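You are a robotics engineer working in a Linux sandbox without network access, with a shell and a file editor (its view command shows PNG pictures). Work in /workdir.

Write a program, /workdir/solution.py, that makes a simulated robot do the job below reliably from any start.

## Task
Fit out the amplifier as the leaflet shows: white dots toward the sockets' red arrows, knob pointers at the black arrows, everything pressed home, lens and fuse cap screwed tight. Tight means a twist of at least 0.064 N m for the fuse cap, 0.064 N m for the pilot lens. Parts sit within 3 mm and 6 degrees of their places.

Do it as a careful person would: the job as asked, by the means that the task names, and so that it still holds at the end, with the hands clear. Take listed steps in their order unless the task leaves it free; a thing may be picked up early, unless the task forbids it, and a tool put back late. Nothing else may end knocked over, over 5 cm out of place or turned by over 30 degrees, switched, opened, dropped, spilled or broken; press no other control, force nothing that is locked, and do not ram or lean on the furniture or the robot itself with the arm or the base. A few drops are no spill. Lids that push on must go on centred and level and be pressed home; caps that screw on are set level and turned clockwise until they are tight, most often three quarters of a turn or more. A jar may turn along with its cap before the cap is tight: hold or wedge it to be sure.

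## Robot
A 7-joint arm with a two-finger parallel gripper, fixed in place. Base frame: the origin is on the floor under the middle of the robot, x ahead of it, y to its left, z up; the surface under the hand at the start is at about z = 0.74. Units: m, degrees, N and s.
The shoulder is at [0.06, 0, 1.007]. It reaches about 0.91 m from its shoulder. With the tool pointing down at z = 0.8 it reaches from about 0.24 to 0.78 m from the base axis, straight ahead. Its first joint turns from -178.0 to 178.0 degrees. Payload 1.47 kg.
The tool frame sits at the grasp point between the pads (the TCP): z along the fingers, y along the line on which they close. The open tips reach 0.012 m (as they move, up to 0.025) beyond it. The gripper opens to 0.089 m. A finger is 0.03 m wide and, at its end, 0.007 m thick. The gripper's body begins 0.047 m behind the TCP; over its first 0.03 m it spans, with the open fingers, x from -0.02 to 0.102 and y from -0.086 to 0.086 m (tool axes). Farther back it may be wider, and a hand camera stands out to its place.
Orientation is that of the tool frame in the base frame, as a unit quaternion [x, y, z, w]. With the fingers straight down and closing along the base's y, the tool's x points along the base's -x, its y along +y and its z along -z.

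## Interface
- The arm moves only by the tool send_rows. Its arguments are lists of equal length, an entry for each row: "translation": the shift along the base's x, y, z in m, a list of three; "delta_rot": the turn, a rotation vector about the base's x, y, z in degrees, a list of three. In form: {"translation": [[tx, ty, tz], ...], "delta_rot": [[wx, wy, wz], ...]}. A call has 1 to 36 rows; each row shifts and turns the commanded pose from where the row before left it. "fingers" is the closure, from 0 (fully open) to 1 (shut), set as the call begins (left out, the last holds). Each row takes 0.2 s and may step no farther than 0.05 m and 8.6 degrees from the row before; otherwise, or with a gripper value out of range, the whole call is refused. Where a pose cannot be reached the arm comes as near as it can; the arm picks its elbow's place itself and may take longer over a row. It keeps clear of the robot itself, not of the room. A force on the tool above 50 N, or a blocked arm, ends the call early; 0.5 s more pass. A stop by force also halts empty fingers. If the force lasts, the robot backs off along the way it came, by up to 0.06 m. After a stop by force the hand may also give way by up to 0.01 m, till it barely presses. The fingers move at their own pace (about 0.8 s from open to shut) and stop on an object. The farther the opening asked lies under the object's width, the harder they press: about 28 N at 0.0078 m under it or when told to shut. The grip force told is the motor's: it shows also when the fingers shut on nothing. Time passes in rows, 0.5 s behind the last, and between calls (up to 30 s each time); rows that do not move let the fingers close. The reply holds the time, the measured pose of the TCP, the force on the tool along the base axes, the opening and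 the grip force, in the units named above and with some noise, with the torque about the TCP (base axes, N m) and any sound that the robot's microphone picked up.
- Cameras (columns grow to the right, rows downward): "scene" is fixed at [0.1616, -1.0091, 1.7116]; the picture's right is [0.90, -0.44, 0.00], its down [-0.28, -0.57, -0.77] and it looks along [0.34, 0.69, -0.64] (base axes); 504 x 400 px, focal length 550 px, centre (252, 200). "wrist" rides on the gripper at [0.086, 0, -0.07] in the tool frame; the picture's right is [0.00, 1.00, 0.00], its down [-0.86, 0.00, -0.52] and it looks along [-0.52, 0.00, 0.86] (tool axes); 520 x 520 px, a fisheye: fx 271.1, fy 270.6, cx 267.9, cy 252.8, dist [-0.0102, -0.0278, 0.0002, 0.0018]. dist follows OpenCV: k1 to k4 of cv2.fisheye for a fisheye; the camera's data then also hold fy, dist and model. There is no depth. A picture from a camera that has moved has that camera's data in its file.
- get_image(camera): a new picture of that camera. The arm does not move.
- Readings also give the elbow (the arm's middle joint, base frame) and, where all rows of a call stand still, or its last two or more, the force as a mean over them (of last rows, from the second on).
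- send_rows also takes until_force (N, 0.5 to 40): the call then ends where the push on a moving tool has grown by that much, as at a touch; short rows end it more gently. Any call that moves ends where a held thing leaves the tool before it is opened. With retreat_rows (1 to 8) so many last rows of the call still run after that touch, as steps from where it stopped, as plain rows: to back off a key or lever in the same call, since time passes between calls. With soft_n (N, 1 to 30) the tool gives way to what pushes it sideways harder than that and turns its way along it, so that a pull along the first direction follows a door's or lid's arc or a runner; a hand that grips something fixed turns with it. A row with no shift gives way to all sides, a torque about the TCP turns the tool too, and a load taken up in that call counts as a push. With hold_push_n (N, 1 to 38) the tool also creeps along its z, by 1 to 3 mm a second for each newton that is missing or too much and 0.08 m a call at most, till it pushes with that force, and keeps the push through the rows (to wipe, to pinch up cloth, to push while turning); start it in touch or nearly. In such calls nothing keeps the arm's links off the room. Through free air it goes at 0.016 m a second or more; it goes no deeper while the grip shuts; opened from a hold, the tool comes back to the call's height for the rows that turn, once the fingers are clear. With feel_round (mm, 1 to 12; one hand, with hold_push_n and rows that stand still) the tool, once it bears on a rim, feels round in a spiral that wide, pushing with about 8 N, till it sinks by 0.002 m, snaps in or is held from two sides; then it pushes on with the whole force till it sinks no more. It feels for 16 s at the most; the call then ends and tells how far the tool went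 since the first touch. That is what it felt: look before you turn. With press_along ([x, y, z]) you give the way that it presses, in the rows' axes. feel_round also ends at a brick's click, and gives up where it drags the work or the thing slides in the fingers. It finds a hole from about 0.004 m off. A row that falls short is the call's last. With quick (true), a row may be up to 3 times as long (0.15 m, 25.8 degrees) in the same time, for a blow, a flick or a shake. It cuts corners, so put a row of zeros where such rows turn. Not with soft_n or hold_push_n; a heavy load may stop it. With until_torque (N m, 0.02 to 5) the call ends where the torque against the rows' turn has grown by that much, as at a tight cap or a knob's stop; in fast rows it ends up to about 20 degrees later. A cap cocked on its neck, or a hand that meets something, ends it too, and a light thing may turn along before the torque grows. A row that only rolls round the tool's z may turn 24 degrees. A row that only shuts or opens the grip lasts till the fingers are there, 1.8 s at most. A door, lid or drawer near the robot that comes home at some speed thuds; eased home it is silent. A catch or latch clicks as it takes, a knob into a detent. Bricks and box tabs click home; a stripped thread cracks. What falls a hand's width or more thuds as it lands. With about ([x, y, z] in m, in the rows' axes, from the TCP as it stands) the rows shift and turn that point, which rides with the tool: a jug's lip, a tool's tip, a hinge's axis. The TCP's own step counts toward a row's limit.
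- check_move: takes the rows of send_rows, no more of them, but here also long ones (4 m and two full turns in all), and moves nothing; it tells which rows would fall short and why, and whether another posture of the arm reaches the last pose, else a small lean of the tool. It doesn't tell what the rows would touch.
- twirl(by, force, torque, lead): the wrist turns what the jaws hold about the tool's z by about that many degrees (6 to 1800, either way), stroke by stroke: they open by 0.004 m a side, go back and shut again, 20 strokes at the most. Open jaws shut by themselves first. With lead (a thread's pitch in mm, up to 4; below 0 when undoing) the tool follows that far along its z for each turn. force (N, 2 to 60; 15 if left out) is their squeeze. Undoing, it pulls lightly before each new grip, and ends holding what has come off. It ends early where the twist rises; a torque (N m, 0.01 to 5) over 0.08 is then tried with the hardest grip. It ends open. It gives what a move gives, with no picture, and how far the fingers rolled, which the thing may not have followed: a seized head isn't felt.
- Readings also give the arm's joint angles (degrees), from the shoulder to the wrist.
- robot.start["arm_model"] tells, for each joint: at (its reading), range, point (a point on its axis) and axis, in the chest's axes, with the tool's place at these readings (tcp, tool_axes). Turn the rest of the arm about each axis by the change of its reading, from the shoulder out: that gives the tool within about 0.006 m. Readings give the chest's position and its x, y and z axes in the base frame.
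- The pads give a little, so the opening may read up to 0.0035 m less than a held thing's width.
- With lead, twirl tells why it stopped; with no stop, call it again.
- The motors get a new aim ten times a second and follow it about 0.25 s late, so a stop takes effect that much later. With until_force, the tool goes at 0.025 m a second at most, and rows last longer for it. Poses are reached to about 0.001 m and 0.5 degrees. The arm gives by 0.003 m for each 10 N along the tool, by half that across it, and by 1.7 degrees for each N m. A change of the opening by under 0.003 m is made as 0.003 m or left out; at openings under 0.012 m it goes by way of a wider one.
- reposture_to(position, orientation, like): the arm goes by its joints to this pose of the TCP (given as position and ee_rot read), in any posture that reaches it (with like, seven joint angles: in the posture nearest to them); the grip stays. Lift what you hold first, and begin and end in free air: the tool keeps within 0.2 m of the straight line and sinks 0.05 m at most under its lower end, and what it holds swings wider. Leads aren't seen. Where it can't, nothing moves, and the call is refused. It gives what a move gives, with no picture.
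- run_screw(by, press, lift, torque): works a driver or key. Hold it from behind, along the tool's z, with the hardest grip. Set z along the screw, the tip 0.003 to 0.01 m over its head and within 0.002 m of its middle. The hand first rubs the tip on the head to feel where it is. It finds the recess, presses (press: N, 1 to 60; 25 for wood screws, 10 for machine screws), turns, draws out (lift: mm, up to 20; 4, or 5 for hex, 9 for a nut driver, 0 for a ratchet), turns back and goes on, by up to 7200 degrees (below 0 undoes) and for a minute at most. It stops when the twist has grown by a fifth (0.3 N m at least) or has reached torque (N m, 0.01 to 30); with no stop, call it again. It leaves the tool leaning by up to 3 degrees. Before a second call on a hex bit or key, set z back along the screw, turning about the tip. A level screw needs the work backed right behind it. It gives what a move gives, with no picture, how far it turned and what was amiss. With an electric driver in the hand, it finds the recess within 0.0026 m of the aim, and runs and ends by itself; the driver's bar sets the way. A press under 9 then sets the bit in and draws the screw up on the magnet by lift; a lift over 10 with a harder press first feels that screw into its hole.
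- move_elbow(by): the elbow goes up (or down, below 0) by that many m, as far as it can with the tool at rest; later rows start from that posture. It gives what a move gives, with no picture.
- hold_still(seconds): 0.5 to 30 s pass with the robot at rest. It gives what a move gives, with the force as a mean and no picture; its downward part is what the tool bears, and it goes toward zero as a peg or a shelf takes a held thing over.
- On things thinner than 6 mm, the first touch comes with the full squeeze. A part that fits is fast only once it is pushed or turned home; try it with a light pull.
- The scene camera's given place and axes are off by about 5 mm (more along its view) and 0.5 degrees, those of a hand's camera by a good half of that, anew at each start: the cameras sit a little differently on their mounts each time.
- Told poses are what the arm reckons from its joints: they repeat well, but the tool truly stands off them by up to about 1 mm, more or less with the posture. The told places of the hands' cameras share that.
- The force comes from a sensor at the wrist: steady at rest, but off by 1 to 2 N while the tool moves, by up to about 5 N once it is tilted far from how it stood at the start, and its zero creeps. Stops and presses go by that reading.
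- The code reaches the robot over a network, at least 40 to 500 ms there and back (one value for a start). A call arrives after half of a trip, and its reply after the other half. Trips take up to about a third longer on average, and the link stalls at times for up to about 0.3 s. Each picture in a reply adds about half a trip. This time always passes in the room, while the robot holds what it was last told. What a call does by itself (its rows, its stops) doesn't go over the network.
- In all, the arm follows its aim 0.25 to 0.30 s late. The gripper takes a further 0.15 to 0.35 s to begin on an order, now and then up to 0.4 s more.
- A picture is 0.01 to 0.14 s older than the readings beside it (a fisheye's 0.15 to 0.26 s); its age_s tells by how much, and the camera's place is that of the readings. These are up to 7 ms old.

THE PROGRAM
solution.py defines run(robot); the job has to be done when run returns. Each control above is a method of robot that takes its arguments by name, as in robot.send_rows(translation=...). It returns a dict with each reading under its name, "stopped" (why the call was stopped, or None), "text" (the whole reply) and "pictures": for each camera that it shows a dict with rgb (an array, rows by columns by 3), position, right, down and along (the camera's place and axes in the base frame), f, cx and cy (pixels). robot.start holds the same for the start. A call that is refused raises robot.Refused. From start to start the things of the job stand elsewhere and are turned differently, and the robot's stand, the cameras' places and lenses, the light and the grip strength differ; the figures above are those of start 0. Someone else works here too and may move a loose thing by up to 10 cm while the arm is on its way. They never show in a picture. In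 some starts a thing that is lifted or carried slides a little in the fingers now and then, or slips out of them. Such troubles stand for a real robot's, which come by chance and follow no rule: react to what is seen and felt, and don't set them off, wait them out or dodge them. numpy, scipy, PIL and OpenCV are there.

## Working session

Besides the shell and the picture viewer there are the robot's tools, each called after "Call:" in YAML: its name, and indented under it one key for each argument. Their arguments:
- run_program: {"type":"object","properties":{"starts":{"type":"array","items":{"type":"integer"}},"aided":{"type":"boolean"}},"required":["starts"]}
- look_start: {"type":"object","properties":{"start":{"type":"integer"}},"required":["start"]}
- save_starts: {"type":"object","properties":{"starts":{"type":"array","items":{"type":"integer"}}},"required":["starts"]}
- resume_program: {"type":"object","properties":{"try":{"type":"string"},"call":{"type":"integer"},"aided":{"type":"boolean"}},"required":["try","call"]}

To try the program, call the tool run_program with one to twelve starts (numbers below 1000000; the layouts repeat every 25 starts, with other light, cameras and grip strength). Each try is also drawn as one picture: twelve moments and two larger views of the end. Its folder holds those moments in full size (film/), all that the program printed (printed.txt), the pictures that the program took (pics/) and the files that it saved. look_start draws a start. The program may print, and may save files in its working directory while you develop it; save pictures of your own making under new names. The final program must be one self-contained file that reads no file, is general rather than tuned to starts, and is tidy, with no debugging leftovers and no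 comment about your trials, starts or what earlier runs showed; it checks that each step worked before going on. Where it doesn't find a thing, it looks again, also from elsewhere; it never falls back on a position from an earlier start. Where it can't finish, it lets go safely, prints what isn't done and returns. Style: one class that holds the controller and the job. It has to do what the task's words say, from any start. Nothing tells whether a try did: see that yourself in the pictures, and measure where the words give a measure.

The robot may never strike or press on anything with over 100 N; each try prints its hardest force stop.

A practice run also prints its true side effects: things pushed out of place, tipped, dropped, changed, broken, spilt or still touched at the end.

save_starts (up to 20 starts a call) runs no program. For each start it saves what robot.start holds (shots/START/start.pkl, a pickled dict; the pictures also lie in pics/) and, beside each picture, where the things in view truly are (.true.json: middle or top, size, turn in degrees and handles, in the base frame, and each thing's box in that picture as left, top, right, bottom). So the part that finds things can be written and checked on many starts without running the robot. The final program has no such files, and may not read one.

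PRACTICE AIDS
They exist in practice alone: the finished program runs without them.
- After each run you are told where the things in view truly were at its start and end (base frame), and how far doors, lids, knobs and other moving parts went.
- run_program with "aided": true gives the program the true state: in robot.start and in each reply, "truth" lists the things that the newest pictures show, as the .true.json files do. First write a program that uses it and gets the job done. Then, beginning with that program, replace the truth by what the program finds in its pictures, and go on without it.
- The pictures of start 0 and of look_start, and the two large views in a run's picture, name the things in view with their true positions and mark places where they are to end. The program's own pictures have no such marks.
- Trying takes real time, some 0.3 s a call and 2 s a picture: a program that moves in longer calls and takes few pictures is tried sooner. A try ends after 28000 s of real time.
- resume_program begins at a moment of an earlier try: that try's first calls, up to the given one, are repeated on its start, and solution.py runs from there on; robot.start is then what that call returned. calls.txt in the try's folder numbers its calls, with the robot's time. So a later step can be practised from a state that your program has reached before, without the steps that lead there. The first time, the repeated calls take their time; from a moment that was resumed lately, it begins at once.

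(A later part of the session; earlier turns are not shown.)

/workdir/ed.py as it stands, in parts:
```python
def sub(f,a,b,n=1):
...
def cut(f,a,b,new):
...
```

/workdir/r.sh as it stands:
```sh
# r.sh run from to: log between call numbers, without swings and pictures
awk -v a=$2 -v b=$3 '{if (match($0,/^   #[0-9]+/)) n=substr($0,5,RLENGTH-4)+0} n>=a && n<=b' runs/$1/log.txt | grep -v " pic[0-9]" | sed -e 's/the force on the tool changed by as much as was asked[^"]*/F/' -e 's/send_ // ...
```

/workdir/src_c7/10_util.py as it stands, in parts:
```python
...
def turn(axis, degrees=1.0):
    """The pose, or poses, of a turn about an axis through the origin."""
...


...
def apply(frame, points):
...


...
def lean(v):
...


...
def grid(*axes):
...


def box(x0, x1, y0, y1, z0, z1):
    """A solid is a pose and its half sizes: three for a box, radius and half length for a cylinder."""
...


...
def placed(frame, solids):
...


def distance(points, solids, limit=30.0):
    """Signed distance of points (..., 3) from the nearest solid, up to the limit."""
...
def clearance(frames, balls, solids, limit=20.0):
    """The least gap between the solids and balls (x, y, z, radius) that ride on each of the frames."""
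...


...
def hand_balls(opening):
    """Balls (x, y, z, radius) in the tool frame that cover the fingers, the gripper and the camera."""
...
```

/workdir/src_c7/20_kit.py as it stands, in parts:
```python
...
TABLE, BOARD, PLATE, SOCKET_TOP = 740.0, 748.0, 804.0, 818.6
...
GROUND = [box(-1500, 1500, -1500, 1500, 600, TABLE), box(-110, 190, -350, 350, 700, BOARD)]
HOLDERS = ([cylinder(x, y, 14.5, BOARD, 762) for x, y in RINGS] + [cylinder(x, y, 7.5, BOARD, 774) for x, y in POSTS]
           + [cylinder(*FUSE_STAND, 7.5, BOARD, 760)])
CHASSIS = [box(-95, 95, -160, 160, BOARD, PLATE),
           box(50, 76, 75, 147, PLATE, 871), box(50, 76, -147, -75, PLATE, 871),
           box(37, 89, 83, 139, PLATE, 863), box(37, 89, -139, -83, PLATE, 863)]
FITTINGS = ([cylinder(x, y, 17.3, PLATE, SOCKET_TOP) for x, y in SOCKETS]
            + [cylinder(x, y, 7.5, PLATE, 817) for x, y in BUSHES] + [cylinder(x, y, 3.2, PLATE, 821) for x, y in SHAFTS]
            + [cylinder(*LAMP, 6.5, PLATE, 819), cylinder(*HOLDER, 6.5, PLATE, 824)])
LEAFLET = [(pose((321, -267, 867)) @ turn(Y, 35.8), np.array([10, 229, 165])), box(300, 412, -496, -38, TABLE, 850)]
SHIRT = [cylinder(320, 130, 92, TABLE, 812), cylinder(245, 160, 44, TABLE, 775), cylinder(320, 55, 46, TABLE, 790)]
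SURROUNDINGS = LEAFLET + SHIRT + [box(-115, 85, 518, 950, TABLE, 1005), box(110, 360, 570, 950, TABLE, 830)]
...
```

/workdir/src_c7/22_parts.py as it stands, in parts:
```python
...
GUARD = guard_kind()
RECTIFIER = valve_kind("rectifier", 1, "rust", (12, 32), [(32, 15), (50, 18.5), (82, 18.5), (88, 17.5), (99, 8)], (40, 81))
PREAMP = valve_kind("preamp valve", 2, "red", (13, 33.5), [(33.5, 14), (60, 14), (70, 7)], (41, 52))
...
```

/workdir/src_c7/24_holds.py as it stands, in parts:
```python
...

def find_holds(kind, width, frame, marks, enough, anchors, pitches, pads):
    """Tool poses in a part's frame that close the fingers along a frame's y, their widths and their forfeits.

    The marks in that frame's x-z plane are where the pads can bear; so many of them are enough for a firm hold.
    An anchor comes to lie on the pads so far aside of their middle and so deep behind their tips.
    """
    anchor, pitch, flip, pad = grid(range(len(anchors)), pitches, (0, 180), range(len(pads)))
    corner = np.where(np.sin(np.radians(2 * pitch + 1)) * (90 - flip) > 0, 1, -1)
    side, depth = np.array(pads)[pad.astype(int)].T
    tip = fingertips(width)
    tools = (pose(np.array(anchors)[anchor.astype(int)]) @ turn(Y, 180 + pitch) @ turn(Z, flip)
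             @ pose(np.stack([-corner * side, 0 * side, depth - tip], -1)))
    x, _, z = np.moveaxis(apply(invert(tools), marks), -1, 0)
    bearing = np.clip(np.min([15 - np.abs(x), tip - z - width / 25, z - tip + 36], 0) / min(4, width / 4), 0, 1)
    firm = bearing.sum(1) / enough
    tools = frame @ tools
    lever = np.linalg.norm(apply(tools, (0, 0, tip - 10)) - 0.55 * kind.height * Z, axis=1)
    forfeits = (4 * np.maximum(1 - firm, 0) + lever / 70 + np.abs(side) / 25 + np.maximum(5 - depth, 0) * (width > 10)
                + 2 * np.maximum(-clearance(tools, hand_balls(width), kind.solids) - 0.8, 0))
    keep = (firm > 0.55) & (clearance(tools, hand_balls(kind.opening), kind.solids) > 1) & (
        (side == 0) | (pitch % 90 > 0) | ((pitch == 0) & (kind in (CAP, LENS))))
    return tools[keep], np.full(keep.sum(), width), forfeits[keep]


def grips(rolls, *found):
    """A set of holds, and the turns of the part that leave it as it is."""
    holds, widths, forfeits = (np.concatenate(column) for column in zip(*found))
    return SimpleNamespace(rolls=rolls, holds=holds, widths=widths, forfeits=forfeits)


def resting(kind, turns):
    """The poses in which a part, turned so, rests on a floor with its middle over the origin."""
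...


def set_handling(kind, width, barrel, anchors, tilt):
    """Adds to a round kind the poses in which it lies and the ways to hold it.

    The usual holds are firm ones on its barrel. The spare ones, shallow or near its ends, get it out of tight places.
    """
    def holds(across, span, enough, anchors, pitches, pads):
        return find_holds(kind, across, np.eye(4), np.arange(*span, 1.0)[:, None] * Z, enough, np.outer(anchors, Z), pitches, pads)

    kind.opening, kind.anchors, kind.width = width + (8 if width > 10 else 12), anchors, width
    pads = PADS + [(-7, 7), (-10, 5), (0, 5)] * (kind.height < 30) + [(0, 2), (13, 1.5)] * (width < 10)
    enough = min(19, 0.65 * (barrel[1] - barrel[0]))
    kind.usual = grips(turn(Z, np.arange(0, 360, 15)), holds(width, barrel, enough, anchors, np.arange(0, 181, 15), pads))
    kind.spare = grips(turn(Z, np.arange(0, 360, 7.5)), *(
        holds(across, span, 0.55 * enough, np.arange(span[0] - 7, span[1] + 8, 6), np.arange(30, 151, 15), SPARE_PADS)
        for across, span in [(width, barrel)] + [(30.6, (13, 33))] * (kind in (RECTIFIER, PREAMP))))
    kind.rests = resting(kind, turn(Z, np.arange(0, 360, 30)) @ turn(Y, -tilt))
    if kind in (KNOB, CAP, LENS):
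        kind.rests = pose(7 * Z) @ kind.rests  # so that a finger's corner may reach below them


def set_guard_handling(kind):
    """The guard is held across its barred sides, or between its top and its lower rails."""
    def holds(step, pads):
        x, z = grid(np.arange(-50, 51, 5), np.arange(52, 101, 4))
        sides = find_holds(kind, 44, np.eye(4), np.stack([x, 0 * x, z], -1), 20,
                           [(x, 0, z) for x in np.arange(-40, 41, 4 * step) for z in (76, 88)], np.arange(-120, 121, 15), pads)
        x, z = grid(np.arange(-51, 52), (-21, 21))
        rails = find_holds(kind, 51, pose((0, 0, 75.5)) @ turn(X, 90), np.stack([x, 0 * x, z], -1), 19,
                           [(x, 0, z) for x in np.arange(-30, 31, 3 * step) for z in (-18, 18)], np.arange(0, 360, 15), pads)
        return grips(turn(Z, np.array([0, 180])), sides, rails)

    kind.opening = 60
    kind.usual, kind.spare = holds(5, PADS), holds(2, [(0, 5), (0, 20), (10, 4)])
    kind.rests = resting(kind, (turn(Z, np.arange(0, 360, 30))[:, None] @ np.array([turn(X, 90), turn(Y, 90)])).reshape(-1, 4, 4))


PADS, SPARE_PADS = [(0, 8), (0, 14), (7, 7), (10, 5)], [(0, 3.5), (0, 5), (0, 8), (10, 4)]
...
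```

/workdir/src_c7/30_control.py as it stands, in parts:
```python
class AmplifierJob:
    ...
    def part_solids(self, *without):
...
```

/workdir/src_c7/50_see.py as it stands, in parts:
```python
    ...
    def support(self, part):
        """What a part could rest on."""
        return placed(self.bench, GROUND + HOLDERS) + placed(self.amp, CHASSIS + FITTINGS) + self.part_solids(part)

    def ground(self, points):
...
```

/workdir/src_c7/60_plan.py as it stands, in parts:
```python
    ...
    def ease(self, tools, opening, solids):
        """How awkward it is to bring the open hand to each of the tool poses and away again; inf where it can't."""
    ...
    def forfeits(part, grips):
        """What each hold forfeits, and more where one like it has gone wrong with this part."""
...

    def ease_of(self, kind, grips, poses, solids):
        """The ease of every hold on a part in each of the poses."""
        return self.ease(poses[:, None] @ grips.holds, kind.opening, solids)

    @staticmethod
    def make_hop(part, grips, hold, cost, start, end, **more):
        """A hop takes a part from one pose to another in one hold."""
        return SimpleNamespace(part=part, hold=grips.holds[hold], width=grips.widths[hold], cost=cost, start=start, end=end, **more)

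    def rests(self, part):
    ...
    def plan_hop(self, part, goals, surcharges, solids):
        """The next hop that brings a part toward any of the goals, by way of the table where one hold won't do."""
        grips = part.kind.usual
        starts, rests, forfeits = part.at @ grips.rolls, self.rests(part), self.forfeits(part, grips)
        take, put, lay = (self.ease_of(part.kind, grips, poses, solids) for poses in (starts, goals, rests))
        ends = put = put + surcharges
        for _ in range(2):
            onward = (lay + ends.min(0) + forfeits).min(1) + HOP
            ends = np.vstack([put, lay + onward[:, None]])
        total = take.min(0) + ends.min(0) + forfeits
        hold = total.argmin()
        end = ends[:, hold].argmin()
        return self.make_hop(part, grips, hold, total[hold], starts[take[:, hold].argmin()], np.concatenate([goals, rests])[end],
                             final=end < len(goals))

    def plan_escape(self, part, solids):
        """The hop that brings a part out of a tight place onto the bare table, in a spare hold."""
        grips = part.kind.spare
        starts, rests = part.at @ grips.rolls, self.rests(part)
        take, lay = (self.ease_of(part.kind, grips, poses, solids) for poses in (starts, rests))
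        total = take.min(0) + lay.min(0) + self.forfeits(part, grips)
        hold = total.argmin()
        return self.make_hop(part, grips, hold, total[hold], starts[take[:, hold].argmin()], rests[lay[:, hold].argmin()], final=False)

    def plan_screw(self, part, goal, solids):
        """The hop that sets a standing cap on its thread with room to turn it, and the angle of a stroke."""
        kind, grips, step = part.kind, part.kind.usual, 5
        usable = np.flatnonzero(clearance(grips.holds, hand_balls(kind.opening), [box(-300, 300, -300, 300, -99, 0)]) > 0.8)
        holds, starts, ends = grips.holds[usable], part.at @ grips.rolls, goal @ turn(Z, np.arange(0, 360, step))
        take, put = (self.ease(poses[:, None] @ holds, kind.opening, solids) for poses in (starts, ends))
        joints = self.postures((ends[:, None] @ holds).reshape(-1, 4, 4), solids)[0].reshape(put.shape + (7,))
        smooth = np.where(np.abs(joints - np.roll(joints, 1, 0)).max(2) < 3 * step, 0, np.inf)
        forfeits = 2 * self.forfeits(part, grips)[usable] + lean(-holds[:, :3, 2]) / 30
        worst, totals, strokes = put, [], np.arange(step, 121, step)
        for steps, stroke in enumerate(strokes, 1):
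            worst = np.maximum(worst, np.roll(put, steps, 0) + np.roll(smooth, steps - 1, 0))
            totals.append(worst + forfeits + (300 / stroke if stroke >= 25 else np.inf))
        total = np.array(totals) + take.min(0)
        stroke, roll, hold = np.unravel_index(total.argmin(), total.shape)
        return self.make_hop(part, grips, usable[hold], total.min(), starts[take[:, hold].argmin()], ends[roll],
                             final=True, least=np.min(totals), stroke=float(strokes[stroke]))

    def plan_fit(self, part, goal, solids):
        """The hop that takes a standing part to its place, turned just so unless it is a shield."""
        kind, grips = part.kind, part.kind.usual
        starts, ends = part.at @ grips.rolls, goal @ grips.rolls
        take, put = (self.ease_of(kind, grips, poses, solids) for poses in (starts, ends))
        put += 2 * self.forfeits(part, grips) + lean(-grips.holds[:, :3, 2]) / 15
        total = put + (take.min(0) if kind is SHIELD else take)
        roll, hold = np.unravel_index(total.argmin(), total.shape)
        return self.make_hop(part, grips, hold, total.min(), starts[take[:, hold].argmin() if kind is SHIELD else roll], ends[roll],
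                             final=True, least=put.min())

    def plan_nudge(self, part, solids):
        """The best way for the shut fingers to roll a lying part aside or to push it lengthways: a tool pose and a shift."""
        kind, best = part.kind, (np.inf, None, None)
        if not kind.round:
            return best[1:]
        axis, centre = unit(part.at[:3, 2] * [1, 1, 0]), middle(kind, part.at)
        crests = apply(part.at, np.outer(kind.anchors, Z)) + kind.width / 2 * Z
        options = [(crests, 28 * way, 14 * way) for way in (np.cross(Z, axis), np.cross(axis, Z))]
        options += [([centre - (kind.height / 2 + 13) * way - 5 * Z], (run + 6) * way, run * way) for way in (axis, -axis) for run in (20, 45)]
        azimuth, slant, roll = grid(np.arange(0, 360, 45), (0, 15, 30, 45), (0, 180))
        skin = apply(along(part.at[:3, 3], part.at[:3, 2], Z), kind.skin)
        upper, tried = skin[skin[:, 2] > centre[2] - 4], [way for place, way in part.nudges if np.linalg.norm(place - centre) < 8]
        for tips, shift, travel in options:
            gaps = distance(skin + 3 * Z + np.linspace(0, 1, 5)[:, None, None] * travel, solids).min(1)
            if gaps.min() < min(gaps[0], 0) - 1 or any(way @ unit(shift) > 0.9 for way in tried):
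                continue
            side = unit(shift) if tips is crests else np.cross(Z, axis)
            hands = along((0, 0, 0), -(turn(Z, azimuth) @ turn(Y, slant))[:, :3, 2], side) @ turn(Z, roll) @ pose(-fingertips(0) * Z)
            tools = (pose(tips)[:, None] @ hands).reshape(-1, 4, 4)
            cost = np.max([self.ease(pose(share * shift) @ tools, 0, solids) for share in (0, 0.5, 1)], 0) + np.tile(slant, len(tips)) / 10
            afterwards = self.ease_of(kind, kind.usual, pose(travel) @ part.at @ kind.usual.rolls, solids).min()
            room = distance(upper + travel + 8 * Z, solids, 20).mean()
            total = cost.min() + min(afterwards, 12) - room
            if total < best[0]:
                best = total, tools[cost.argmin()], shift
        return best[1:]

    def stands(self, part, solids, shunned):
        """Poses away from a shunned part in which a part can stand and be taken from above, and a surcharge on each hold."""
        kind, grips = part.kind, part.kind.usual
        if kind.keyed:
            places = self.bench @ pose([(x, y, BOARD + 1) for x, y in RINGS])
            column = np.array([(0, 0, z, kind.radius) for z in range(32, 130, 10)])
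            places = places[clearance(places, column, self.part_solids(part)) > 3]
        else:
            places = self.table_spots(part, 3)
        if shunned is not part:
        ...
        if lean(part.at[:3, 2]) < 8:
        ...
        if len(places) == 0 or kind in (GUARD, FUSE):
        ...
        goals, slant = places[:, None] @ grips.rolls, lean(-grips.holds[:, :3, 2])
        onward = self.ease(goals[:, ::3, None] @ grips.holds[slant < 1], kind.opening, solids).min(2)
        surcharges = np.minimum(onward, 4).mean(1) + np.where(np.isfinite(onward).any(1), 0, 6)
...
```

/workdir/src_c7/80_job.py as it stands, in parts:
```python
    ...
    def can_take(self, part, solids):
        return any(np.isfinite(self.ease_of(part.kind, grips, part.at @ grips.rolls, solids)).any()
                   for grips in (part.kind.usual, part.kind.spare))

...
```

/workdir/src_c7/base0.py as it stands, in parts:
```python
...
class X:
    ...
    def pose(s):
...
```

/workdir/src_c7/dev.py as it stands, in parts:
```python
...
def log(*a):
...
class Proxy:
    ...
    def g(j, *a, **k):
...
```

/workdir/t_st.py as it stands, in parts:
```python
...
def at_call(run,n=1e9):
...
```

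View /workdir/tmp/a.png

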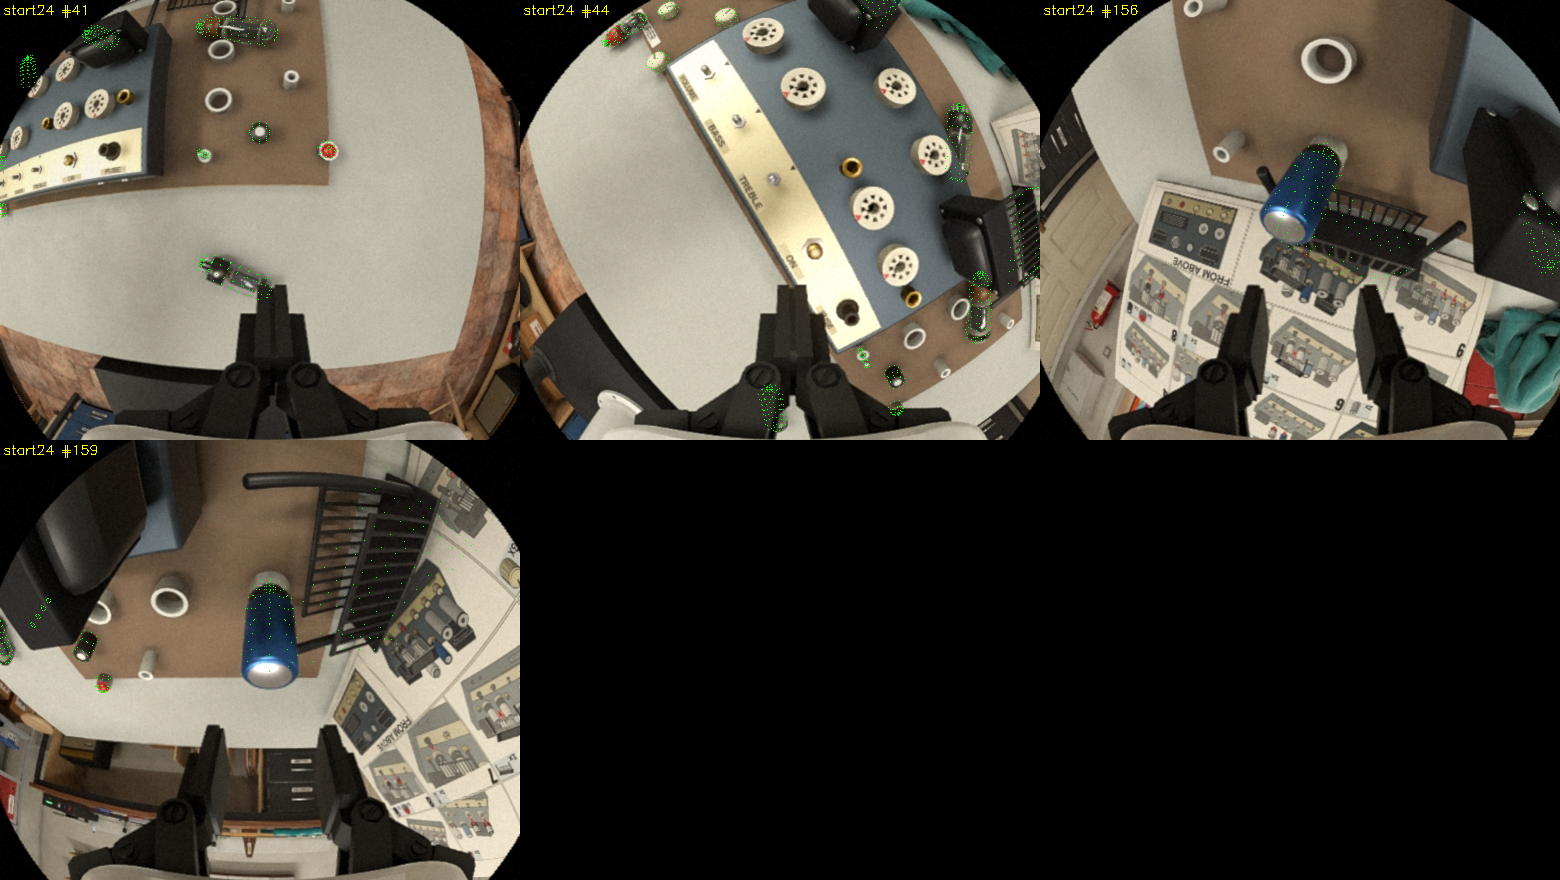

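```bash
cd /workdir && sh r.sh 025_start20 727 733 | cut -c1-150; echo; sh r.sh 025_start20 750 755 | cut -c1-150;  echo 16; grep -B12 -A3 "missed the fuse cap" runs/025_start16/log.txt | grep -v pic | cut -c1-170 | head -18; grep -A8 "! screw_on the fingers missed" runs/025_start16/log.txt | grep -E "^[<M]"; grep -E "MOVED fuse cap" runs/025_start16/log.txt; echo 22; grep -B12 "! take the fingers met" runs/025_start22/log.txt | grep -v pic | cut -c1-170; grep -E "MOVED valve sh" runs/025_start22/log.txt; echo 21; sh r.sh 025_start21 940 953 | cut -c1-150; grep -E "secure|MOVED valve guard" runs/025_start21/log.txt | tail -8
```

```text
< confirm True here 0.87 near 0.88 
 #729 t1280 K[ 65. -260.8 796.8] F[-0.4 -0.3 0.4] w60.0/0 u7 
 #730 t1282 K[ 64.9 -260.7 796.9] F[-0.8 -0.1 1.1] w50.8/23 g 
 #731 t1284 K[ 65.1 -260.2 837.3] F[-0.6 0.3 0.4] w45.6/1 u15 
! take the guard slipped out of the fingers
! push_on the guard slipped out of the fingers
> recover call 731
 #733 t1285 K[ 65. -260.4 837. ] F[-0.5 0.2 0.4] w42.0/0 u15 ['stopped in row 1: the held thing left the tool; the commanded pose is now the measured 

< confirm True here 0.87 near 0.88 
 #751 t1320 K[ 76.7 -285.4 795.7] F[-0.5 -0.2 0.3] w60.0/0 u7 
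 #752 t1322 K[ 76.7 -285.2 795.5] F[-0.5 0. 0.5] w50.8/27 g 
 #753 t1325 K[ 77.1 -285.3 836.3] F[-0.7 -0.1 -0.5] w50.8/28 u15 
16
< locate . K[ -37.7 -239.1  760. ] tilt 0 head 0.0 q0.82 TRUE d[-0.8  0.8 -0.6] tilt 0 yaw 42.0 ft [0.748, 0.772] 
< plan_screw fuse  hop(8.0/6.1 final) lean 15>15 end K[ -64. -118.  830.] pitch 15 70.0 
> take fuse  hop(8.0/6.1 final) call 912
   #913 t1580 send_ K[ -33.7 -276.5  838.1] F[-1.3 -0.3 -0.3] w28.9/0 {'fingers': 0.676} 
   #914 t1585 swing K[ -23. -230.  828.] q[-10  24  -4 107 -10  60 142] dq4 
< confirm True here 0.80 near 0.80 
   #917 t1590 send_ K[ -33.3 -237.   778.9] F[-1.1 -0.2  0.7] w28.9/0 {'until_force': 7} 
   #918 t1591 send_ K[ -33.2 -236.9  779. ] F[-1.  -0.1  0.8] w12.1/0 {'fingers': 0.867} 
   #919 t1592 send_ K[ -33.2 -236.9  779. ] F[-1.2  0.   0.7] w28.9/0 {'fingers': 0.676} 
   #920 t1594 send_ K[ -21.8 -229.7  827.9] F[-0.9 -0.1  0.4] w28.9/0  
! take the fingers missed the fuse cap
! screw_on the fingers missed the fuse cap
> recover call 920
   #922 t1596 send_ K[ -22.3 -230.   857.6] F[-1.2  0.   0.7] w28.9/0 {'until_force': 15} 
   #923 t1598 swing K[  -4. -234.  948.] q[-10  12  -3 106 -10  63 142] dq1 
MOVED fuse cap [ -61.4 -303.4  759.4] tilt 0 yaw 45.0 call 927
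< check_chassis  [565.9  79.4   0.6] -0.01 
MOVED fuse cap [ -61.4 -303.4  759.4] tilt 0 yaw 45.0 call 927
MOVED fuse cap [ -63.9 -117.4  829.4] tilt 0 yaw -7.0 call 1026
22
< plan_hop shiel hop(inf/0.0 final) lean 89>0 end K[-195. -225.  779.] pitch 0  
< plan_escape shiel hop(2.8/0.0 rest) lean 22>0 end K[-165.  435.  759.] pitch 89  cpu7
> take shiel hop(2.8/0.0 rest) call 628
   #629 t1046 send_ K[  9.9 414.5 829.5] F[ 0.2 -0.6  0.1] w46.5/0 {'fingers': 0.472} 
   #630 t1049 swing K[  9. 414. 899.] q[ 32  24   2  98 -18  55 -98] dq2 
   #631 t1051 swing K[   3.  410. 1147.] q[ 30   0   4  98 -17  55 -99] dq4 
   #632 t1054 swing K[ 127.  476. 1023.] q[26 32 -2 74 28 52  9] dq2 
   #633 t1056 swing K[105. 466. 823.] q[25 48  0 74 27 51  9] dq0 
< confirm True here 0.41 near 0.50 
   #636 t1060 send_ K[105.7 488.3 784.5] F[-0.7  0.2  0.9] w46.9/0 {'until_force': 7} ["stopped in row 11: the force on the tool changed by as much as was asked; the comm
   #637 t1062 send_ K[104.8 465.8 822.9] F[-0.3 -0.5  0.1] w46.5/0  
! take the fingers met something on their way to the shield
MOVED valve shield [-193.7 -225.2  778.8] tilt 0 yaw 24.0 call 581
MOVED valve shield [ -7.4 124.6 842.8] tilt 0 yaw 39.0 call 615
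MOVED valve shield [-165.3  433.8  759.8] tilt 90 yaw -151.0 call 675
MOVED valve shield [-195.5  -75.2  778.8] tilt 0 yaw -171.0 call 703
MOVED valve shield [ -7.5  61.7 842.8] tilt 0 yaw -171.0 call 735
21
 #941 t1843 K[ -67.2 -120.3 872.8] F[ 0.2 0.5 -0.3] w20.3/23 u5 
 #942 t1848 K[ -67. -121.7 850. ] F[ 0.3 -0.4 0.3] w20.7/23 u4 S22
< lower above 3.2 
 #943 t1849 K[ -67. -121.7 850. ] F[ 0.1 -2.1 1.2] w20.7/23 
 #944 t1853 K[ -68.1 -118.2 849.6] F[ 1.6 -2.2 1.4] w20.7/23 {'until_torque': 0.1} 
 #945 t1855 K[ -68.1 -118.1 849.7] F[ 2.6 -2.9 -0.7] w20.3/23 u4 S5
 #946 t1857 K[ -68.8 -117.4 849.8] F[ 0. 0. -0.3] w29.3/0 g 
 #947 t1859 K[ -67.5 -120.2 850.2] F[ 0. 0.5 -0.2] w29.3/0 
 #949 t1863 K[ -66.5 -121. 849.8] F[ 2.2 -1.5 0. ] w20.7/27 g ['heard: pop']
 #950 t1866 K[ -67.2 -117.4 849.9] F[ 4.3 -3.7 0. ] w20.7/28 {'until_torque': 0.09} ['heard: snap']
STROKE 70 False 0.031 [3.9, -3.8, 0.1] 20.7
 #952 t1869 K[ -67.3 -117.3 849.9] F[-0.2 0.3 0.1] w28.9/0 g 
 #953 t1872 K[ -67.2 -119.9 849.4] F[-0.3 0.6 -0.2] w28.9/0 
MOVED valve guard [ -8.  -74.6 854.9] tilt 0 yaw 90.0 call 771
MOVED valve guard [ -8.5 -73.9 853.9] tilt 0 yaw 90.0 call 1106
```

```bash
cd /workdir && grep -E "^[<>!MT]" runs/025_start14/log.txt | cut -c1-160 | awk '/call 41[0-9]/{p=1} /call 5[2-9][0-9]/{p=0} p' | grep -v "^< confirm" | head -50; echo; grep -E "^[<>!MT]" runs/025_start24/log.txt | cut -c1-160 | sed -n '/take pream hop(0.4\/0.2 final) call 252/,+14p'; grep -h "confirm False" runs/025_*/log.txt
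```

```text
MOVED power valve [ -8.4 -46.  850.4] tilt 0 yaw 91.0 call 412
< check_chassis  [634.9  20.1  -0.4] -179.98 
> push_on power valve [  -8.  -100.   805.5] 13 7 call 412
< locate . K[203.9 -93.8 754.6] tilt 91 head 93.4 q0.64 TRUE d[1.  0.2 0.7] tilt 91 yaw 1.0 ft [0.732, 0.778] 
< plan_hop power hop(inf/0.0 final) lean 90>0 end K[ 135. -225.  794.] pitch 0  
< plan_escape power hop(inf/0.0 rest) lean 135>46 end K[315. 315. 755.] pitch 45  cpu4
> make_room power valve call 420
> nudge power valve call 420
< plan_nudge [204.5 -35.8 773.6] [ 0.3 26.   0. ]
MOVED power valve [ 202.8 -120.   755.4] tilt 91 yaw 2.0 call 432
< locate . K[ 204.4 -114.9  755.2] tilt 91 head 85.4 q0.64 TRUE d[1.5 5.1 0.2] tilt 91 yaw 2.0 ft [0.732, 0.778] 
< plan_hop power hop(inf/0.0 final) lean 91>0 end K[ 135. -225.  794.] pitch 0  cpu2
< plan_escape power hop(inf/0.0 rest) lean 136>46 end K[315. 315. 755.] pitch 45  cpu4
> make_room power valve call 436
> nudge power valve call 436
< plan_nudge [ 208.3 -134.3  793.4] [28.  -0.8  0. ]
< locate . K[ 204.3 -118.3  754.4] tilt 91 head 86.0 q0.64 TRUE d[0.4 0.7 0.9] tilt 91 yaw 1.0 ft [0.733, 0.777] 
< plan_hop power hop(inf/0.0 final) lean 90>0 end K[ 135. -225.  794.] pitch 0  cpu2
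< plan_escape power hop(inf/0.0 rest) lean 135>46 end K[315. 315. 755.] pitch 45  cpu4
> make_room power valve call 450
> nudge power valve call 450
< plan_nudge [ 205.1 -176.3  773.4] [  0.4 -26.   -0. ]
< locate . K[204.  -92.1 754.9] tilt 91 head 84.8 q0.65 TRUE d[0.2 0.9 0.5] tilt 91 yaw 1.0 ft [0.733, 0.777] 
< plan_hop power hop(inf/0.0 final) lean 90>0 end K[ 135. -225.  794.] pitch 0  cpu2
< plan_escape power hop(inf/0.0 rest) lean 135>46 end K[315. 315. 755.] pitch 45  cpu5
> make_room power valve call 466
> nudge power valve call 466
< plan_nudge [ 208.4 -111.5  793. ] [28.   0.1 -0. ]
MOVED power valve [205.8 -92.  755.4] tilt 91 yaw 0.0 call 476
< locate . K[205.2 -89.8 754.8] tilt 90 head 99.8 q0.58 TRUE d[-0.7  2.2  0.5] tilt 91 yaw 0.0 ft [0.733, 0.778] 
< plan_hop power hop(inf/0.0 final) lean 90>0 end K[ 135. -225.  794.] pitch 0  cpu2
< plan_escape power hop(inf/0.0 rest) lean 135>46 end K[315. 315. 755.] pitch 45  cpu4
> make_room power valve call 479
> nudge power valve call 479
< plan_nudge [ 205.6 -147.8  773.8] [  0.4 -51.   -0. ]
MOVED power valve [205.9 -40.  755.4] tilt 91 yaw -4.0 call 491
< locate . K[205.3 -39.4 754.5] tilt 91 head 82.5 q0.60 TRUE d[-0.5  0.6  0.9] tilt 91 yaw -4.0 ft [0.732, 0.778] cpu3
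< plan_hop power hop(inf/0.0 final) lean 90>0 end K[ 135. -225.  794.] pitch 0  cpu2
< plan_escape power hop(2.9/0.0 rest) lean 0>1 end K[ 135. -435.  755.] pitch 89  cpu5
> take power hop(2.9/0.0 rest) call 502
< lower  above -1.2 

> take pream hop(0.4/0.2 final) call 252
< confirm False here 0.63 near 0.79 
< locate . K[  -9.9 -225.2  784. ] tilt 0 head 0.0 q0.53 TRUE d[ 0.6 -0.3 -0.7] tilt 0 yaw -34.0 ft [0.749, 0.819] 
< dot_in  None from 175 c0.00 z10.0 
< dot_in  None from -0 c-0.00 z10.0 
< dot_in  -125.4 from -90 c0.98 z23.6 
< dot_in  -124.1 from -126 c1.34 z24.0 
< find_dot  K[  -9.9 -225.2  784. ] tilt 0 head -124.1 q0.53 TRUE d[ 0.6 -0.3 -0.7] tilt 0 yaw -34.0 ft [0.749, 0.819] cpu2
< plan_fit pream hop(0.4/0.2 final) lean 0>0 end K[ -8. 125. 840.] pitch 0  
> take pream hop(0.4/0.2 final) call 281
< confirm True here 0.62 near 0.72 
< lower  above 0.6 
< seat  above 0.6 
< press -0.50 {'snap'} 
MOVED preamp valve [ -8.  125.5 839.3] tilt 0 yaw -88.0 call 309
< confirm False here 0.59 near 0.75 
< confirm False here 0.63 near 0.79 
< confirm False here -0.08 near -0.03 
```

```bash
cd /workdir && python - <<'E'
import re,glob,numpy as np
for r in sorted(glob.glob('runs/025_start*')):
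    o=[];F=[];T=[]
    for l in open(r+'/log.txt'):
        m=re.match(r'STROKE (\S+) (\w+) (\S+) \[(.*)\] (\S+)',l)
        if m: f=np.array(eval(m[4]));F.append((np.hypot(*f[:2]),f[2]));T.append(float(m[3]))
        if l.startswith('TIGHT'): F=np.array(F);o.append('n%d side%.1f z%.1f..%.1f run%.3f last%s'%(len(F),F[:,0].max(),F[:,1].min(),F[:,1].max(),np.median(T[:6]),T[-3:]));F=[];T=[]
    print(r[9:],' | '.join(o))
E
grep -h POINTER runs/025_*/log.txt | awk '{printf "%.1f/%s ", $2, $(NF-3)}'; echo; grep -h "^< press" runs/025_*/log.txt | grep -v snap | awk '{printf "%s ", $3}'; echo;  grep -h "^< press" runs/025_*/log.txt | grep snap | awk '{print $3}' | sort -n | uniq -c | awk '{printf "%s:%s ", $2,$1}'; echo; grep -h "end_is_closed" runs/025_*/log.txt | awk '{printf "%s ", $5}'
```

```text
start12 n19 side3.8 z-0.5..2.7 run0.021 last[0.03, -0.049, 0.159] | n11 side2.5 z-0.5..2.4 run0.034 last[0.059, -0.078, 0.134]
start14 n27 side3.5 z-0.4..2.3 run-0.001 last[0.062, -0.098, 0.11] | n16 side3.3 z-0.4..0.1 run-0.003 last[-0.005, -0.062, 0.109]
start16 n16 side3.8 z0.1..1.3 run-0.005 last[-0.02, 0.078, 0.099] | n11 side4.6 z0.1..2.0 run-0.021 last[0.004, -0.02, 0.108]
start17 n19 side3.0 z-0.2..2.5 run0.001 last[0.038, -0.099, 0.107] | n16 side1.6 z-0.3..0.5 run0.025 last[-0.073, -0.037, 0.133]
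start19 n15 side2.6 z-0.5..2.5 run0.027 last[0.057, -0.112, 0.097] | n12 side1.2 z-0.3..2.4 run0.050 last[-0.102, 0.05, 0.099]
start20 n20 side5.1 z0.3..3.3 run-0.455 last[-0.485, -0.001, 0.152]
start21 n16 side4.0 z-0.3..2.3 run-0.007 last[-0.01, 0.08, 0.1] | n16 side5.7 z-0.5..1.4 run0.006 last[-0.018, 0.049, 0.261]
start22 n19 side4.7 z-0.5..2.1 run-0.007 last[0.046, -0.119, 0.115] | n11 side2.5 z-0.5..2.5 run-0.007 last[-0.017, -0.07, 0.111]
start23 n18 side4.7 z-0.9..2.1 run-0.030 last[-0.09, 0.06, 0.1] | n11 side3.7 z-1.1..-0.5 run-0.030 last[-0.027, -0.11, 0.1]
start24 
-1.0/-91.0 2.1/-88.0 1.3/-89.0 0.6/91.0 2.1/92.0 0.2/91.0 1.0/-89.0 -0.5/-90.0 -1.1/-91.0 -0.7/-91.0 0.6/-89.0 -0.4/-91.0 0.5/-90.0 -0.7/-90.0 0.4/-90.0 -3.8/-93.0 1.0/-89.0 -1.7/-91.0 -2.7/-93.0 0.7/-90.0 -5.3/-96.0 -0.5/-91.0 -0.1/-90.0 1.7/-89.0 1.0/-88.0 -1.6/-91.0 0.2/-90.0 
-1.43 -0.20 -0.20 0.00 -1.85 0.00 0.00 0.20 -1.49 -0.10 -0.10 0.20 -0.21 -0.20 -0.10 -0.10 0.34 -0.20 -0.10 0.20 -1.06 -0.10 1.06 0.00 0.00 1.10 -0.60 -0.70 -0.27 -0.10 -0.30 0.10 -1.65 0.00 0.10 0.30 -0.23 
-1.10:2 -1.00:5 -0.90:3 -0.80:5 -0.70:4 -0.60:5 -0.50:13 -0.40:13 -0.30:13 -0.20:4 -0.10:3 0.20:1 0.40:1 0.50:2 0.60:4 0.70:3 0.80:6 0.90:3 1.00:7 1.10:9 1.20:4 1.30:3 1.50:1 
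0.86 3.83 0.44 0.10 0.11 3.90 0.11 3.13 2.25 2.59 0.27 0.10 0.11 5.76 0.49 0.16 5.26 0.27 2.61 1.68 0.49 2.06 0.08 0.10 5.21 1.16 4.37 0.10 0.14 4.24 0.06 0.07 3.95 0.41 1.88 3.21 2.89 0.61 5.97 0.19 0.11 0.11 4.98 1.55 4.30 0.60 0.07 0.20 4.79 0.19 1.47 4.34 0.14 0.18 4.18 
```

```bash
cd /workdir && for s in 12 14 16 17 19 21 22 23; do echo -n "$s: "; grep -E "^(STROKE|TIGHT)" runs/025_start$s/log.txt | awk '{if ($1=="TIGHT") printf "|| "; else printf "%s%s:%d ", $2, ($3=="True"?"!":""), $4*1000}' ; echo; done; grep -E "^(STROKE)" runs/025_start20/log.txt | awk '{printf "%s%s:%d ", $2, ($3=="True"?"!":""), $4*1000}'
```

```text
12: 50:21 50:2 50:48 50:-2 50:21 50:21 50:9 50:28 50:10 50:1 50:30 50:29 50:20 13!:-100 16:39 19!:-80 22:30 24!:-49 27:159 || 70:53 70:60 70:24 70:33 70:34 70:25 70:37 70:13 70:59 32!:-78 35:134 || 
14: 30:18 30:-7 30:29 30:-9 30:-6 30:4 30:-1 30:4 30:-9 30:-10 30:-13 30:-11 30:10 30:-4 30:-15 30:3 30:3 30:14 30:-11 30:-14 30:10 30:17 22!:3 25:47 30:62 1!:-98 4:110 || 45:3 45:-5 45:-14 45:0 45:-1 45:-7 45:15 45:-8 45:-8 45:-14 45:-1 45:16 45:-2 45:-5 35!:-62 38:109 || 
16: 50:-30 50:1 50:-12 50:-20 50:1 50:11 50:-29 50:-10 50:-21 50:-20 50:-40 50:-39 50:32 13!:-20 16:78 19:99 || 70:-25 70:-21 70:14 70:-29 70:-8 70:-20 70:-17 70:-6 70:4 35!:-20 38:108 || 
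17: 50:-14 50:0 50:14 50:4 50:1 50:-19 50:0 50:-10 50:10 50:5 50:-10 50:5 50:-1 11!:-80 14:18 17!:-70 20:38 21!:-99 24:107 || 70:8 70:30 70:32 70:19 70:31 70:8 70:-2 70:8 70:7 29!:-69 32:69 35:-64 39!:-60 42:-73 44!:-37 47:133 || 
19: 50:27 50:37 50:27 50:7 50:24 50:45 50:25 50:17 50:46 50:5 50:27 50:17 50:57 13!:-112 16:97 || 70:45 70:54 70:62 70:29 70:31 70:63 70:52 70:28 70:41 26!:-102 29:50 32:99 || 
21: 50:10 50:21 50:-6 50:-10 50:-10 50:-8 50:20 50:0 50:32 50:1 50:11 50:22 50:11 6!:-10 9:80 12:100 || 70:31 70:-2 70:7 70:-12 70:5 70:9 70:15 70:-12 70:15 32!:-109 35:-29 37!:-89 40:20 41!:-18 44:49 47:261 || 
22: 50:-5 50:-11 50:17 50:-3 50:-35 50:-10 50:-23 50:-18 50:-28 50:-19 50:-23 50:0 50:18 8!:-82 11:6 12!:-108 15:46 22!:-119 25:115 || 70:-16 70:-27 70:-8 70:-7 70:18 70:9 70:5 70:5 70:-17 29!:-70 32:111 || 
23: 50:-50 50:-30 50:-20 50:-28 50:-30 50:-30 50:-40 50:-40 50:-10 50:4 50:-38 50:-27 50:-7 8!:-80 11:30 16!:-90 19:60 22:100 || 70:-23 70:-33 70:-25 70:-35 70:-52 70:-28 70:-29 70:-26 70:-27 34!:-110 37:100 || 
```

```bash
cd /workdir && sh r.sh 025_start20 1132 1142 XX | cut -c1-140; sh r.sh 025_start23 698 708 XX | cut -c1-140; cat > tmp/q.py <<'E'
import sys;sys.path.insert(0,'.')
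from t_st import *
j=at_call('runs/025_start24',751);g=j.parts[0]
print('guard to leaflet',np.sort(distance(apply(g.at,GUARD.skin),placed(j.bench,LEAFLET[:1])))[:5])
E
python tmp/q.py
```

```text
 #1133 t2038 K[-73. -56.1 834.8] F[ 3.7 -2.8 3.1] w20.8/22 
STROKE 4 False 0.152 [3.0, -2.9, 2.6] 20.8
TIGHT 832.0576624544626
 #1135 t2040 K[-73.1 -55.9 834.8] F[ 2.6 -2.5 2.5] w28.4/0 g 
 #1136 t2042 K[-116.3 -64.4 859.3] F[ 2.8 -2.6 2.2] w28.4/0 
! press no clear way for the arm
! screw_on no clear way for the arm
> recover call 1136
 #1138 t2046 K[-115.8 -63.9 889.3] F[ 2.9 -2.5 2.3] w28.4/0 u15 
! check_chassis no clear way for the arm
> recover call 1138
 #1140 t2050 K[-116.6 -64.1 920.3] F[ 2.9 -2.7 2. ] w28.4/0 u15 
 #1141 t2053 swing K[-99. -23. 954.] q[ 67 58 -102 169 140 113 -97] dq2 
 #1142 t2054 swing K[-145. 63. 819.] q[ 44 28 -75 162 109 92 -89] dq3 
 #698 t1290 swing K[-186. 472. 1100.] q[ 55 -3 9 158 31 -70 8] dq9 
 #699 t1292 swing K[-200. 443. 813.] q[ 63 34 1 158 31 -70 7] dq1 
 #700 t1294 K[-199.9 443.8 789.4] F[ 1. 0.3 -0.4] w50.7/28 u5 
 #701 t1296 K[-199.8 444.3 781.9] F[ 1.2 -0.2 0. ] w50.7/27 u4 S10
< lower above 0.0 
 #702 t1298 K[-199.1 443.5 781.6] F[ 1.2 -0.1 -0.4] w59.9/0 g 
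 #703 t1300 K[-237.2 421.5 806.2] F[ 1.2 -0.1 -0.5] w59.9/0 
 REFUSED reposture_to it found no way there; nothing moved
 #704 t1302 swing K[-265. 409. 824.] q[ 75 31 2 169 42 -75 14] dq0 
 REFUSED reposture_to it found no way there; nothing moved
 #705 t1303 swing K[-277. 401. 832.] q[ 79 29 2 172 45 -75 15] dq2 
 REFUSED reposture_to it found no way there; nothing moved
 REFUSED reposture_to it found no way there; nothing moved
> survey . guard call 705
 #706 t1304 swing K[-272. 426. 890.] q[ 78 18 3 172 45 -75 15] dq1 
 #707 t1306 swing K[-113. 333. 907.] q[ 32 -11 2 162 20 -14 18] dq1 
 #708 t1308 swing K[-162. 30. 998.] q[-12 -40 0 154 -7 46 22] dq0 
guard to leaflet [8.2 8.5 8.8 9.1 9.4]
```

```bash
cd /workdir && diff -rq src src_c7; cat ed.py
cat > tmp/e1.py <<'E'
from ed import *
# A: the leaflet's face keeps fits out
sub('20','''LEAFLET = [(pose((321, -267, 867)) @ turn(Y, 35.8), np.array([10, 229, 165])), box(300, 412, -496, -38, TABLE, 850)]
''','''LEAFLET_FACE = pose((321, -267, 867)) @ turn(Y, 35.8)
LEAFLET = [(LEAFLET_FACE, np.array([10, 229, 165])), box(300, 412, -496, -38, TABLE, 850)]
BEHIND_LEAFLET = [(LEAFLET_FACE @ pose(42 * X), np.array([42, 222, 165]))]
''')
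sub('50','''        return placed(self.bench, GROUND + HOLDERS) + placed(self.amp, CHASSIS + FITTINGS) + self.part_solids(part)
''','''        fixed = placed(self.bench, GROUND + HOLDERS + BEHIND_LEAFLET) + placed(self.amp, CHASSIS + FITTINGS)
        return fixed + self.part_solids(part)
''')
# C: holds carry their own opening
sub('24','''def find_holds(kind, width, frame, marks''','''def find_holds(kind, width, opening, frame, marks''')
sub('24','''hand_balls(kind.opening), kind.solids) > 1''','''hand_balls(opening), kind.solids) > 1''')
sub('24','''def grips(rolls, *found):
    """A set of holds, and the turns of the part that leave it as it is."""''','''def grips(opening, rolls, *found):
    """A set of holds, how far the fingers open for them, and the turns of the part that leave it as it is."""''')
sub('24','''SimpleNamespace(rolls=rolls,''','''SimpleNamespace(opening=opening, rolls=rolls,''')
cut('24','''    def holds(across, span''','''    kind.rests = resting(kind, turn(Z, np.arange(0, 360, 30)) @ turn(Y, -tilt))''','''    def holds(across, span, enough, anchors, pitches, pads):
        marks = np.outer(np.arange(*span), Z)
        return find_holds(kind, across, opening, np.eye(4), marks, enough, np.outer(anchors, Z), pitches, pads)

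    kind.anchors, kind.width, opening = anchors, width, width + (8 if width > 10 else 12)
    pads = PADS + [(-7, 7), (-10, 5), (0, 5)] * (kind.height < 30) + [(0, 2), (13, 1.5)] * (width < 10)
    enough = min(19, 0.65 * (barrel[1] - barrel[0]))
    kind.usual = grips(opening, turn(Z, np.arange(0, 360, 15)), holds(width, barrel, enough, anchors, np.arange(0, 181, 15), pads))
    kind.spares = [grips(opening, turn(Z, np.arange(0, 360, 7.5)), *(
        holds(across, span, 0.55 * enough, np.arange(span[0] - 7, span[1] + 8, 6), np.arange(30, 151, 15), SPARE_PADS)
        for across, span in [(width, barrel)] + [(30.6, (13, 33))] * (kind in (RECTIFIER, PREAMP))))]
''')
cut('24','''def set_guard_handling''','''    kind.rests = resting(kind, (turn(Z''','''def set_guard_handling(kind):
    """The guard is held across its barred sides or between its top and its lower rails; as a last resort by a leg."""
    def holds(step, pads):
        x, z = grid(np.arange(-50, 51, 5), np.arange(52, 101, 4))
        sides = find_holds(kind, 44, 60, np.eye(4), np.stack([x, 0 * x, z], -1), 20,
                           [(x, 0, z) for x in np.arange(-40, 41, 4 * step) for z in (76, 88)], np.arange(-120, 121, 15), pads)
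        x, z = grid(np.arange(-51, 52), (-21, 21))
        rails = find_holds(kind, 51, 60, pose((0, 0, 75.5)) @ turn(X, 90), np.stack([x, 0 * x, z], -1), 19,
                           [(x, 0, z) for x in np.arange(-30, 31, 3 * step) for z in (-18, 18)], np.arange(0, 360, 15), pads)
        return grips(60, rolls, sides, rails)

    rolls = turn(Z, np.array([0, 180]))
    legs = [find_holds(kind, 8, 24, pose(62 * X) @ turn(Z, roll), np.outer(np.arange(99), Z), 24, np.outer((16, 25, 32), Z),
                       np.arange(30, 151, 15), PADS[:2]) for roll in range(0, 360, 20)]
    kind.usual, kind.spares = holds(5, PADS), [holds(2, [(0, 5), (0, 20), (10, 4)]), grips(24, rolls, *legs)]
''')
sub('60','''    def ease_of(self, kind, grips, poses, solids):''','''    def ease_of(self, grips, poses, solids):''')
sub('60','''grips.holds, kind.opening, solids)

    @staticmethod''','''grips.holds, grips.opening, solids)

    @staticmethod''')
sub('60','''        return SimpleNamespace(part=part, hold=grips.holds[hold], width=grips.widths[hold], cost=cost, start=start, end=end, **more)
''','''        return SimpleNamespace(part=part, hold=grips.holds[hold], width=grips.widths[hold], opening=grips.opening,
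                               cost=cost, start=start, end=end, **more)
''')
sub('60','''(self.ease_of(part.kind, grips, poses, solids) for poses in (starts, goals, rests))''','''(self.ease_of(grips, poses, solids) for poses in (starts, goals, rests))''')
cut('60','''        grips = part.kind.spare
''','''    def plan_screw''','''        for grips in part.kind.spares:
            starts, rests = part.at @ grips.rolls, self.rests(part)
            take, lay = (self.ease_of(grips, poses, solids) for poses in (starts, rests))
            total = take.min(0) + lay.min(0) + self.forfeits(part, grips)
            hold = total.argmin()
            if np.isfinite(total[hold]):
                break
        start, end = starts[take[:, hold].argmin()], rests[lay[:, hold].argmin()]
        return self.make_hop(part, grips, hold, total[hold], start, end, final=False)

''')
sub('60','''        kind, grips, step = part.kind, part.kind.usual, 5
        usable = np.flatnonzero(clearance(grips.holds, hand_balls(kind.opening), [box(-300, 300, -300, 300, -99, 0)]) > 0.8)
''','''        grips, step = part.kind.usual, 5
        clear = clearance(grips.holds, hand_balls(grips.opening), [box(-300, 300, -300, 300, -99, 0)]) > 0.8
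        usable = np.flatnonzero(clear & (lean(-grips.holds[:, :3, 2]) < 31))  # a steeper hand spoils the torque reading
''')
sub('60','''self.ease(poses[:, None] @ holds, kind.opening, solids)''','''self.ease(poses[:, None] @ holds, grips.opening, solids)''')
sub('60','''(self.ease_of(kind, grips, poses, solids) for poses in (starts, ends))''','''(self.ease_of(grips, poses, solids) for poses in (starts, ends))''')
sub('60','''self.ease_of(kind, kind.usual, pose''','''self.ease_of(kind.usual, pose''')
sub('60','''grips.holds[slant < 1], kind.opening, solids)''','''grips.holds[slant < 1], grips.opening, solids)''')
sub('80','''        return any(np.isfinite(self.ease_of(part.kind, grips, part.at @ grips.rolls, solids)).any()
                   for grips in (part.kind.usual, part.kind.spare))''','''        return any(np.isfinite(self.ease_of(grips, part.at @ grips.rolls, solids)).any()
                   for grips in [part.kind.usual] + part.kind.spares)''')
E
PYTHONPATH=. python tmp/e1.py; grep -n "\.opening" src/7*.py src/8*.py; sed -n '/^def set_guard/,/^PADS/p' src/24_holds.py
```

```text
def sub(f,a,b,n=1):
    f='/workdir/src/'+[x for x in __import__('os').listdir('/workdir/src') if x.startswith(f)][0]
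    s=open(f).read();assert a in s,(f,a);open(f,'w').write(s.replace(a,b) if n==0 else s.replace(a,b,n))
def cut(f,a,b,new):
    f='/workdir/src/'+[x for x in __import__('os').listdir('/workdir/src') if x.startswith(f)][0]
    s=open(f).read();i=s.index(a);k=s.index(b,i+1) if b else len(s);open(f,'w').write(s[:i]+new+s[k:])
src/70_skills.py:9:        self.approach(tool, standoff, self.solids(), kind.opening)
src/70_skills.py:19:            self.grip(kind.opening)
src/70_skills.py:93:        self.grip(part.kind.opening)
src/70_skills.py:112:        cost = self.ease(rests @ invert(self.in_hand), kind.opening, self.solids()) + tip / 5
src/80_job.py:103:            self.grip(part.kind.opening)
src/80_job.py:116:        self.grip(part.kind.opening)
src/80_job.py:134:            self.approach(tool, tool @ pose(-STANDOFF * Z), self.solids(), KNOB.opening)
src/80_job.py:138:            self.grip(KNOB.opening)
src/80_job.py:225:            self.grip(self.held.kind.opening)
def set_guard_handling(kind):
    """The guard is held across its barred sides or between its top and its lower rails; as a last resort by a leg."""
    def holds(step, pads):
        x, z = grid(np.arange(-50, 51, 5), np.arange(52, 101, 4))
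        sides = find_holds(kind, 44, 60, np.eye(4), np.stack([x, 0 * x, z], -1), 20,
                           [(x, 0, z) for x in np.arange(-40, 41, 4 * step) for z in (76, 88)], np.arange(-120, 121, 15), pads)
        x, z = grid(np.arange(-51, 52), (-21, 21))
        rails = find_holds(kind, 51, 60, pose((0, 0, 75.5)) @ turn(X, 90), np.stack([x, 0 * x, z], -1), 19,
                           [(x, 0, z) for x in np.arange(-30, 31, 3 * step) for z in (-18, 18)], np.arange(0, 360, 15), pads)
        return grips(60, rolls, sides, rails)

    rolls = turn(Z, np.array([0, 180]))
    legs = [find_holds(kind, 8, 24, pose(62 * X) @ turn(Z, roll), np.outer(np.arange(99), Z), 24, np.outer((16, 25, 32), Z),
                       np.arange(30, 151, 15), PADS[:2]) for roll in range(0, 360, 20)]
    kind.usual, kind.spares = holds(5, PADS), [holds(2, [(0, 5), (0, 20), (10, 4)]), grips(24, rolls, *legs)]
    kind.rests = resting(kind, (turn(Z, np.arange(0, 360, 30))[:, None] @ np.array([turn(X, 90), turn(Y, 90)])).reshape(-1, 4, 4))


PADS, SPARE_PADS = [(0, 8), (0, 14), (7, 7), (10, 5)], [(0, 3.5), (0, 5), (0, 8), (10, 4)]
```

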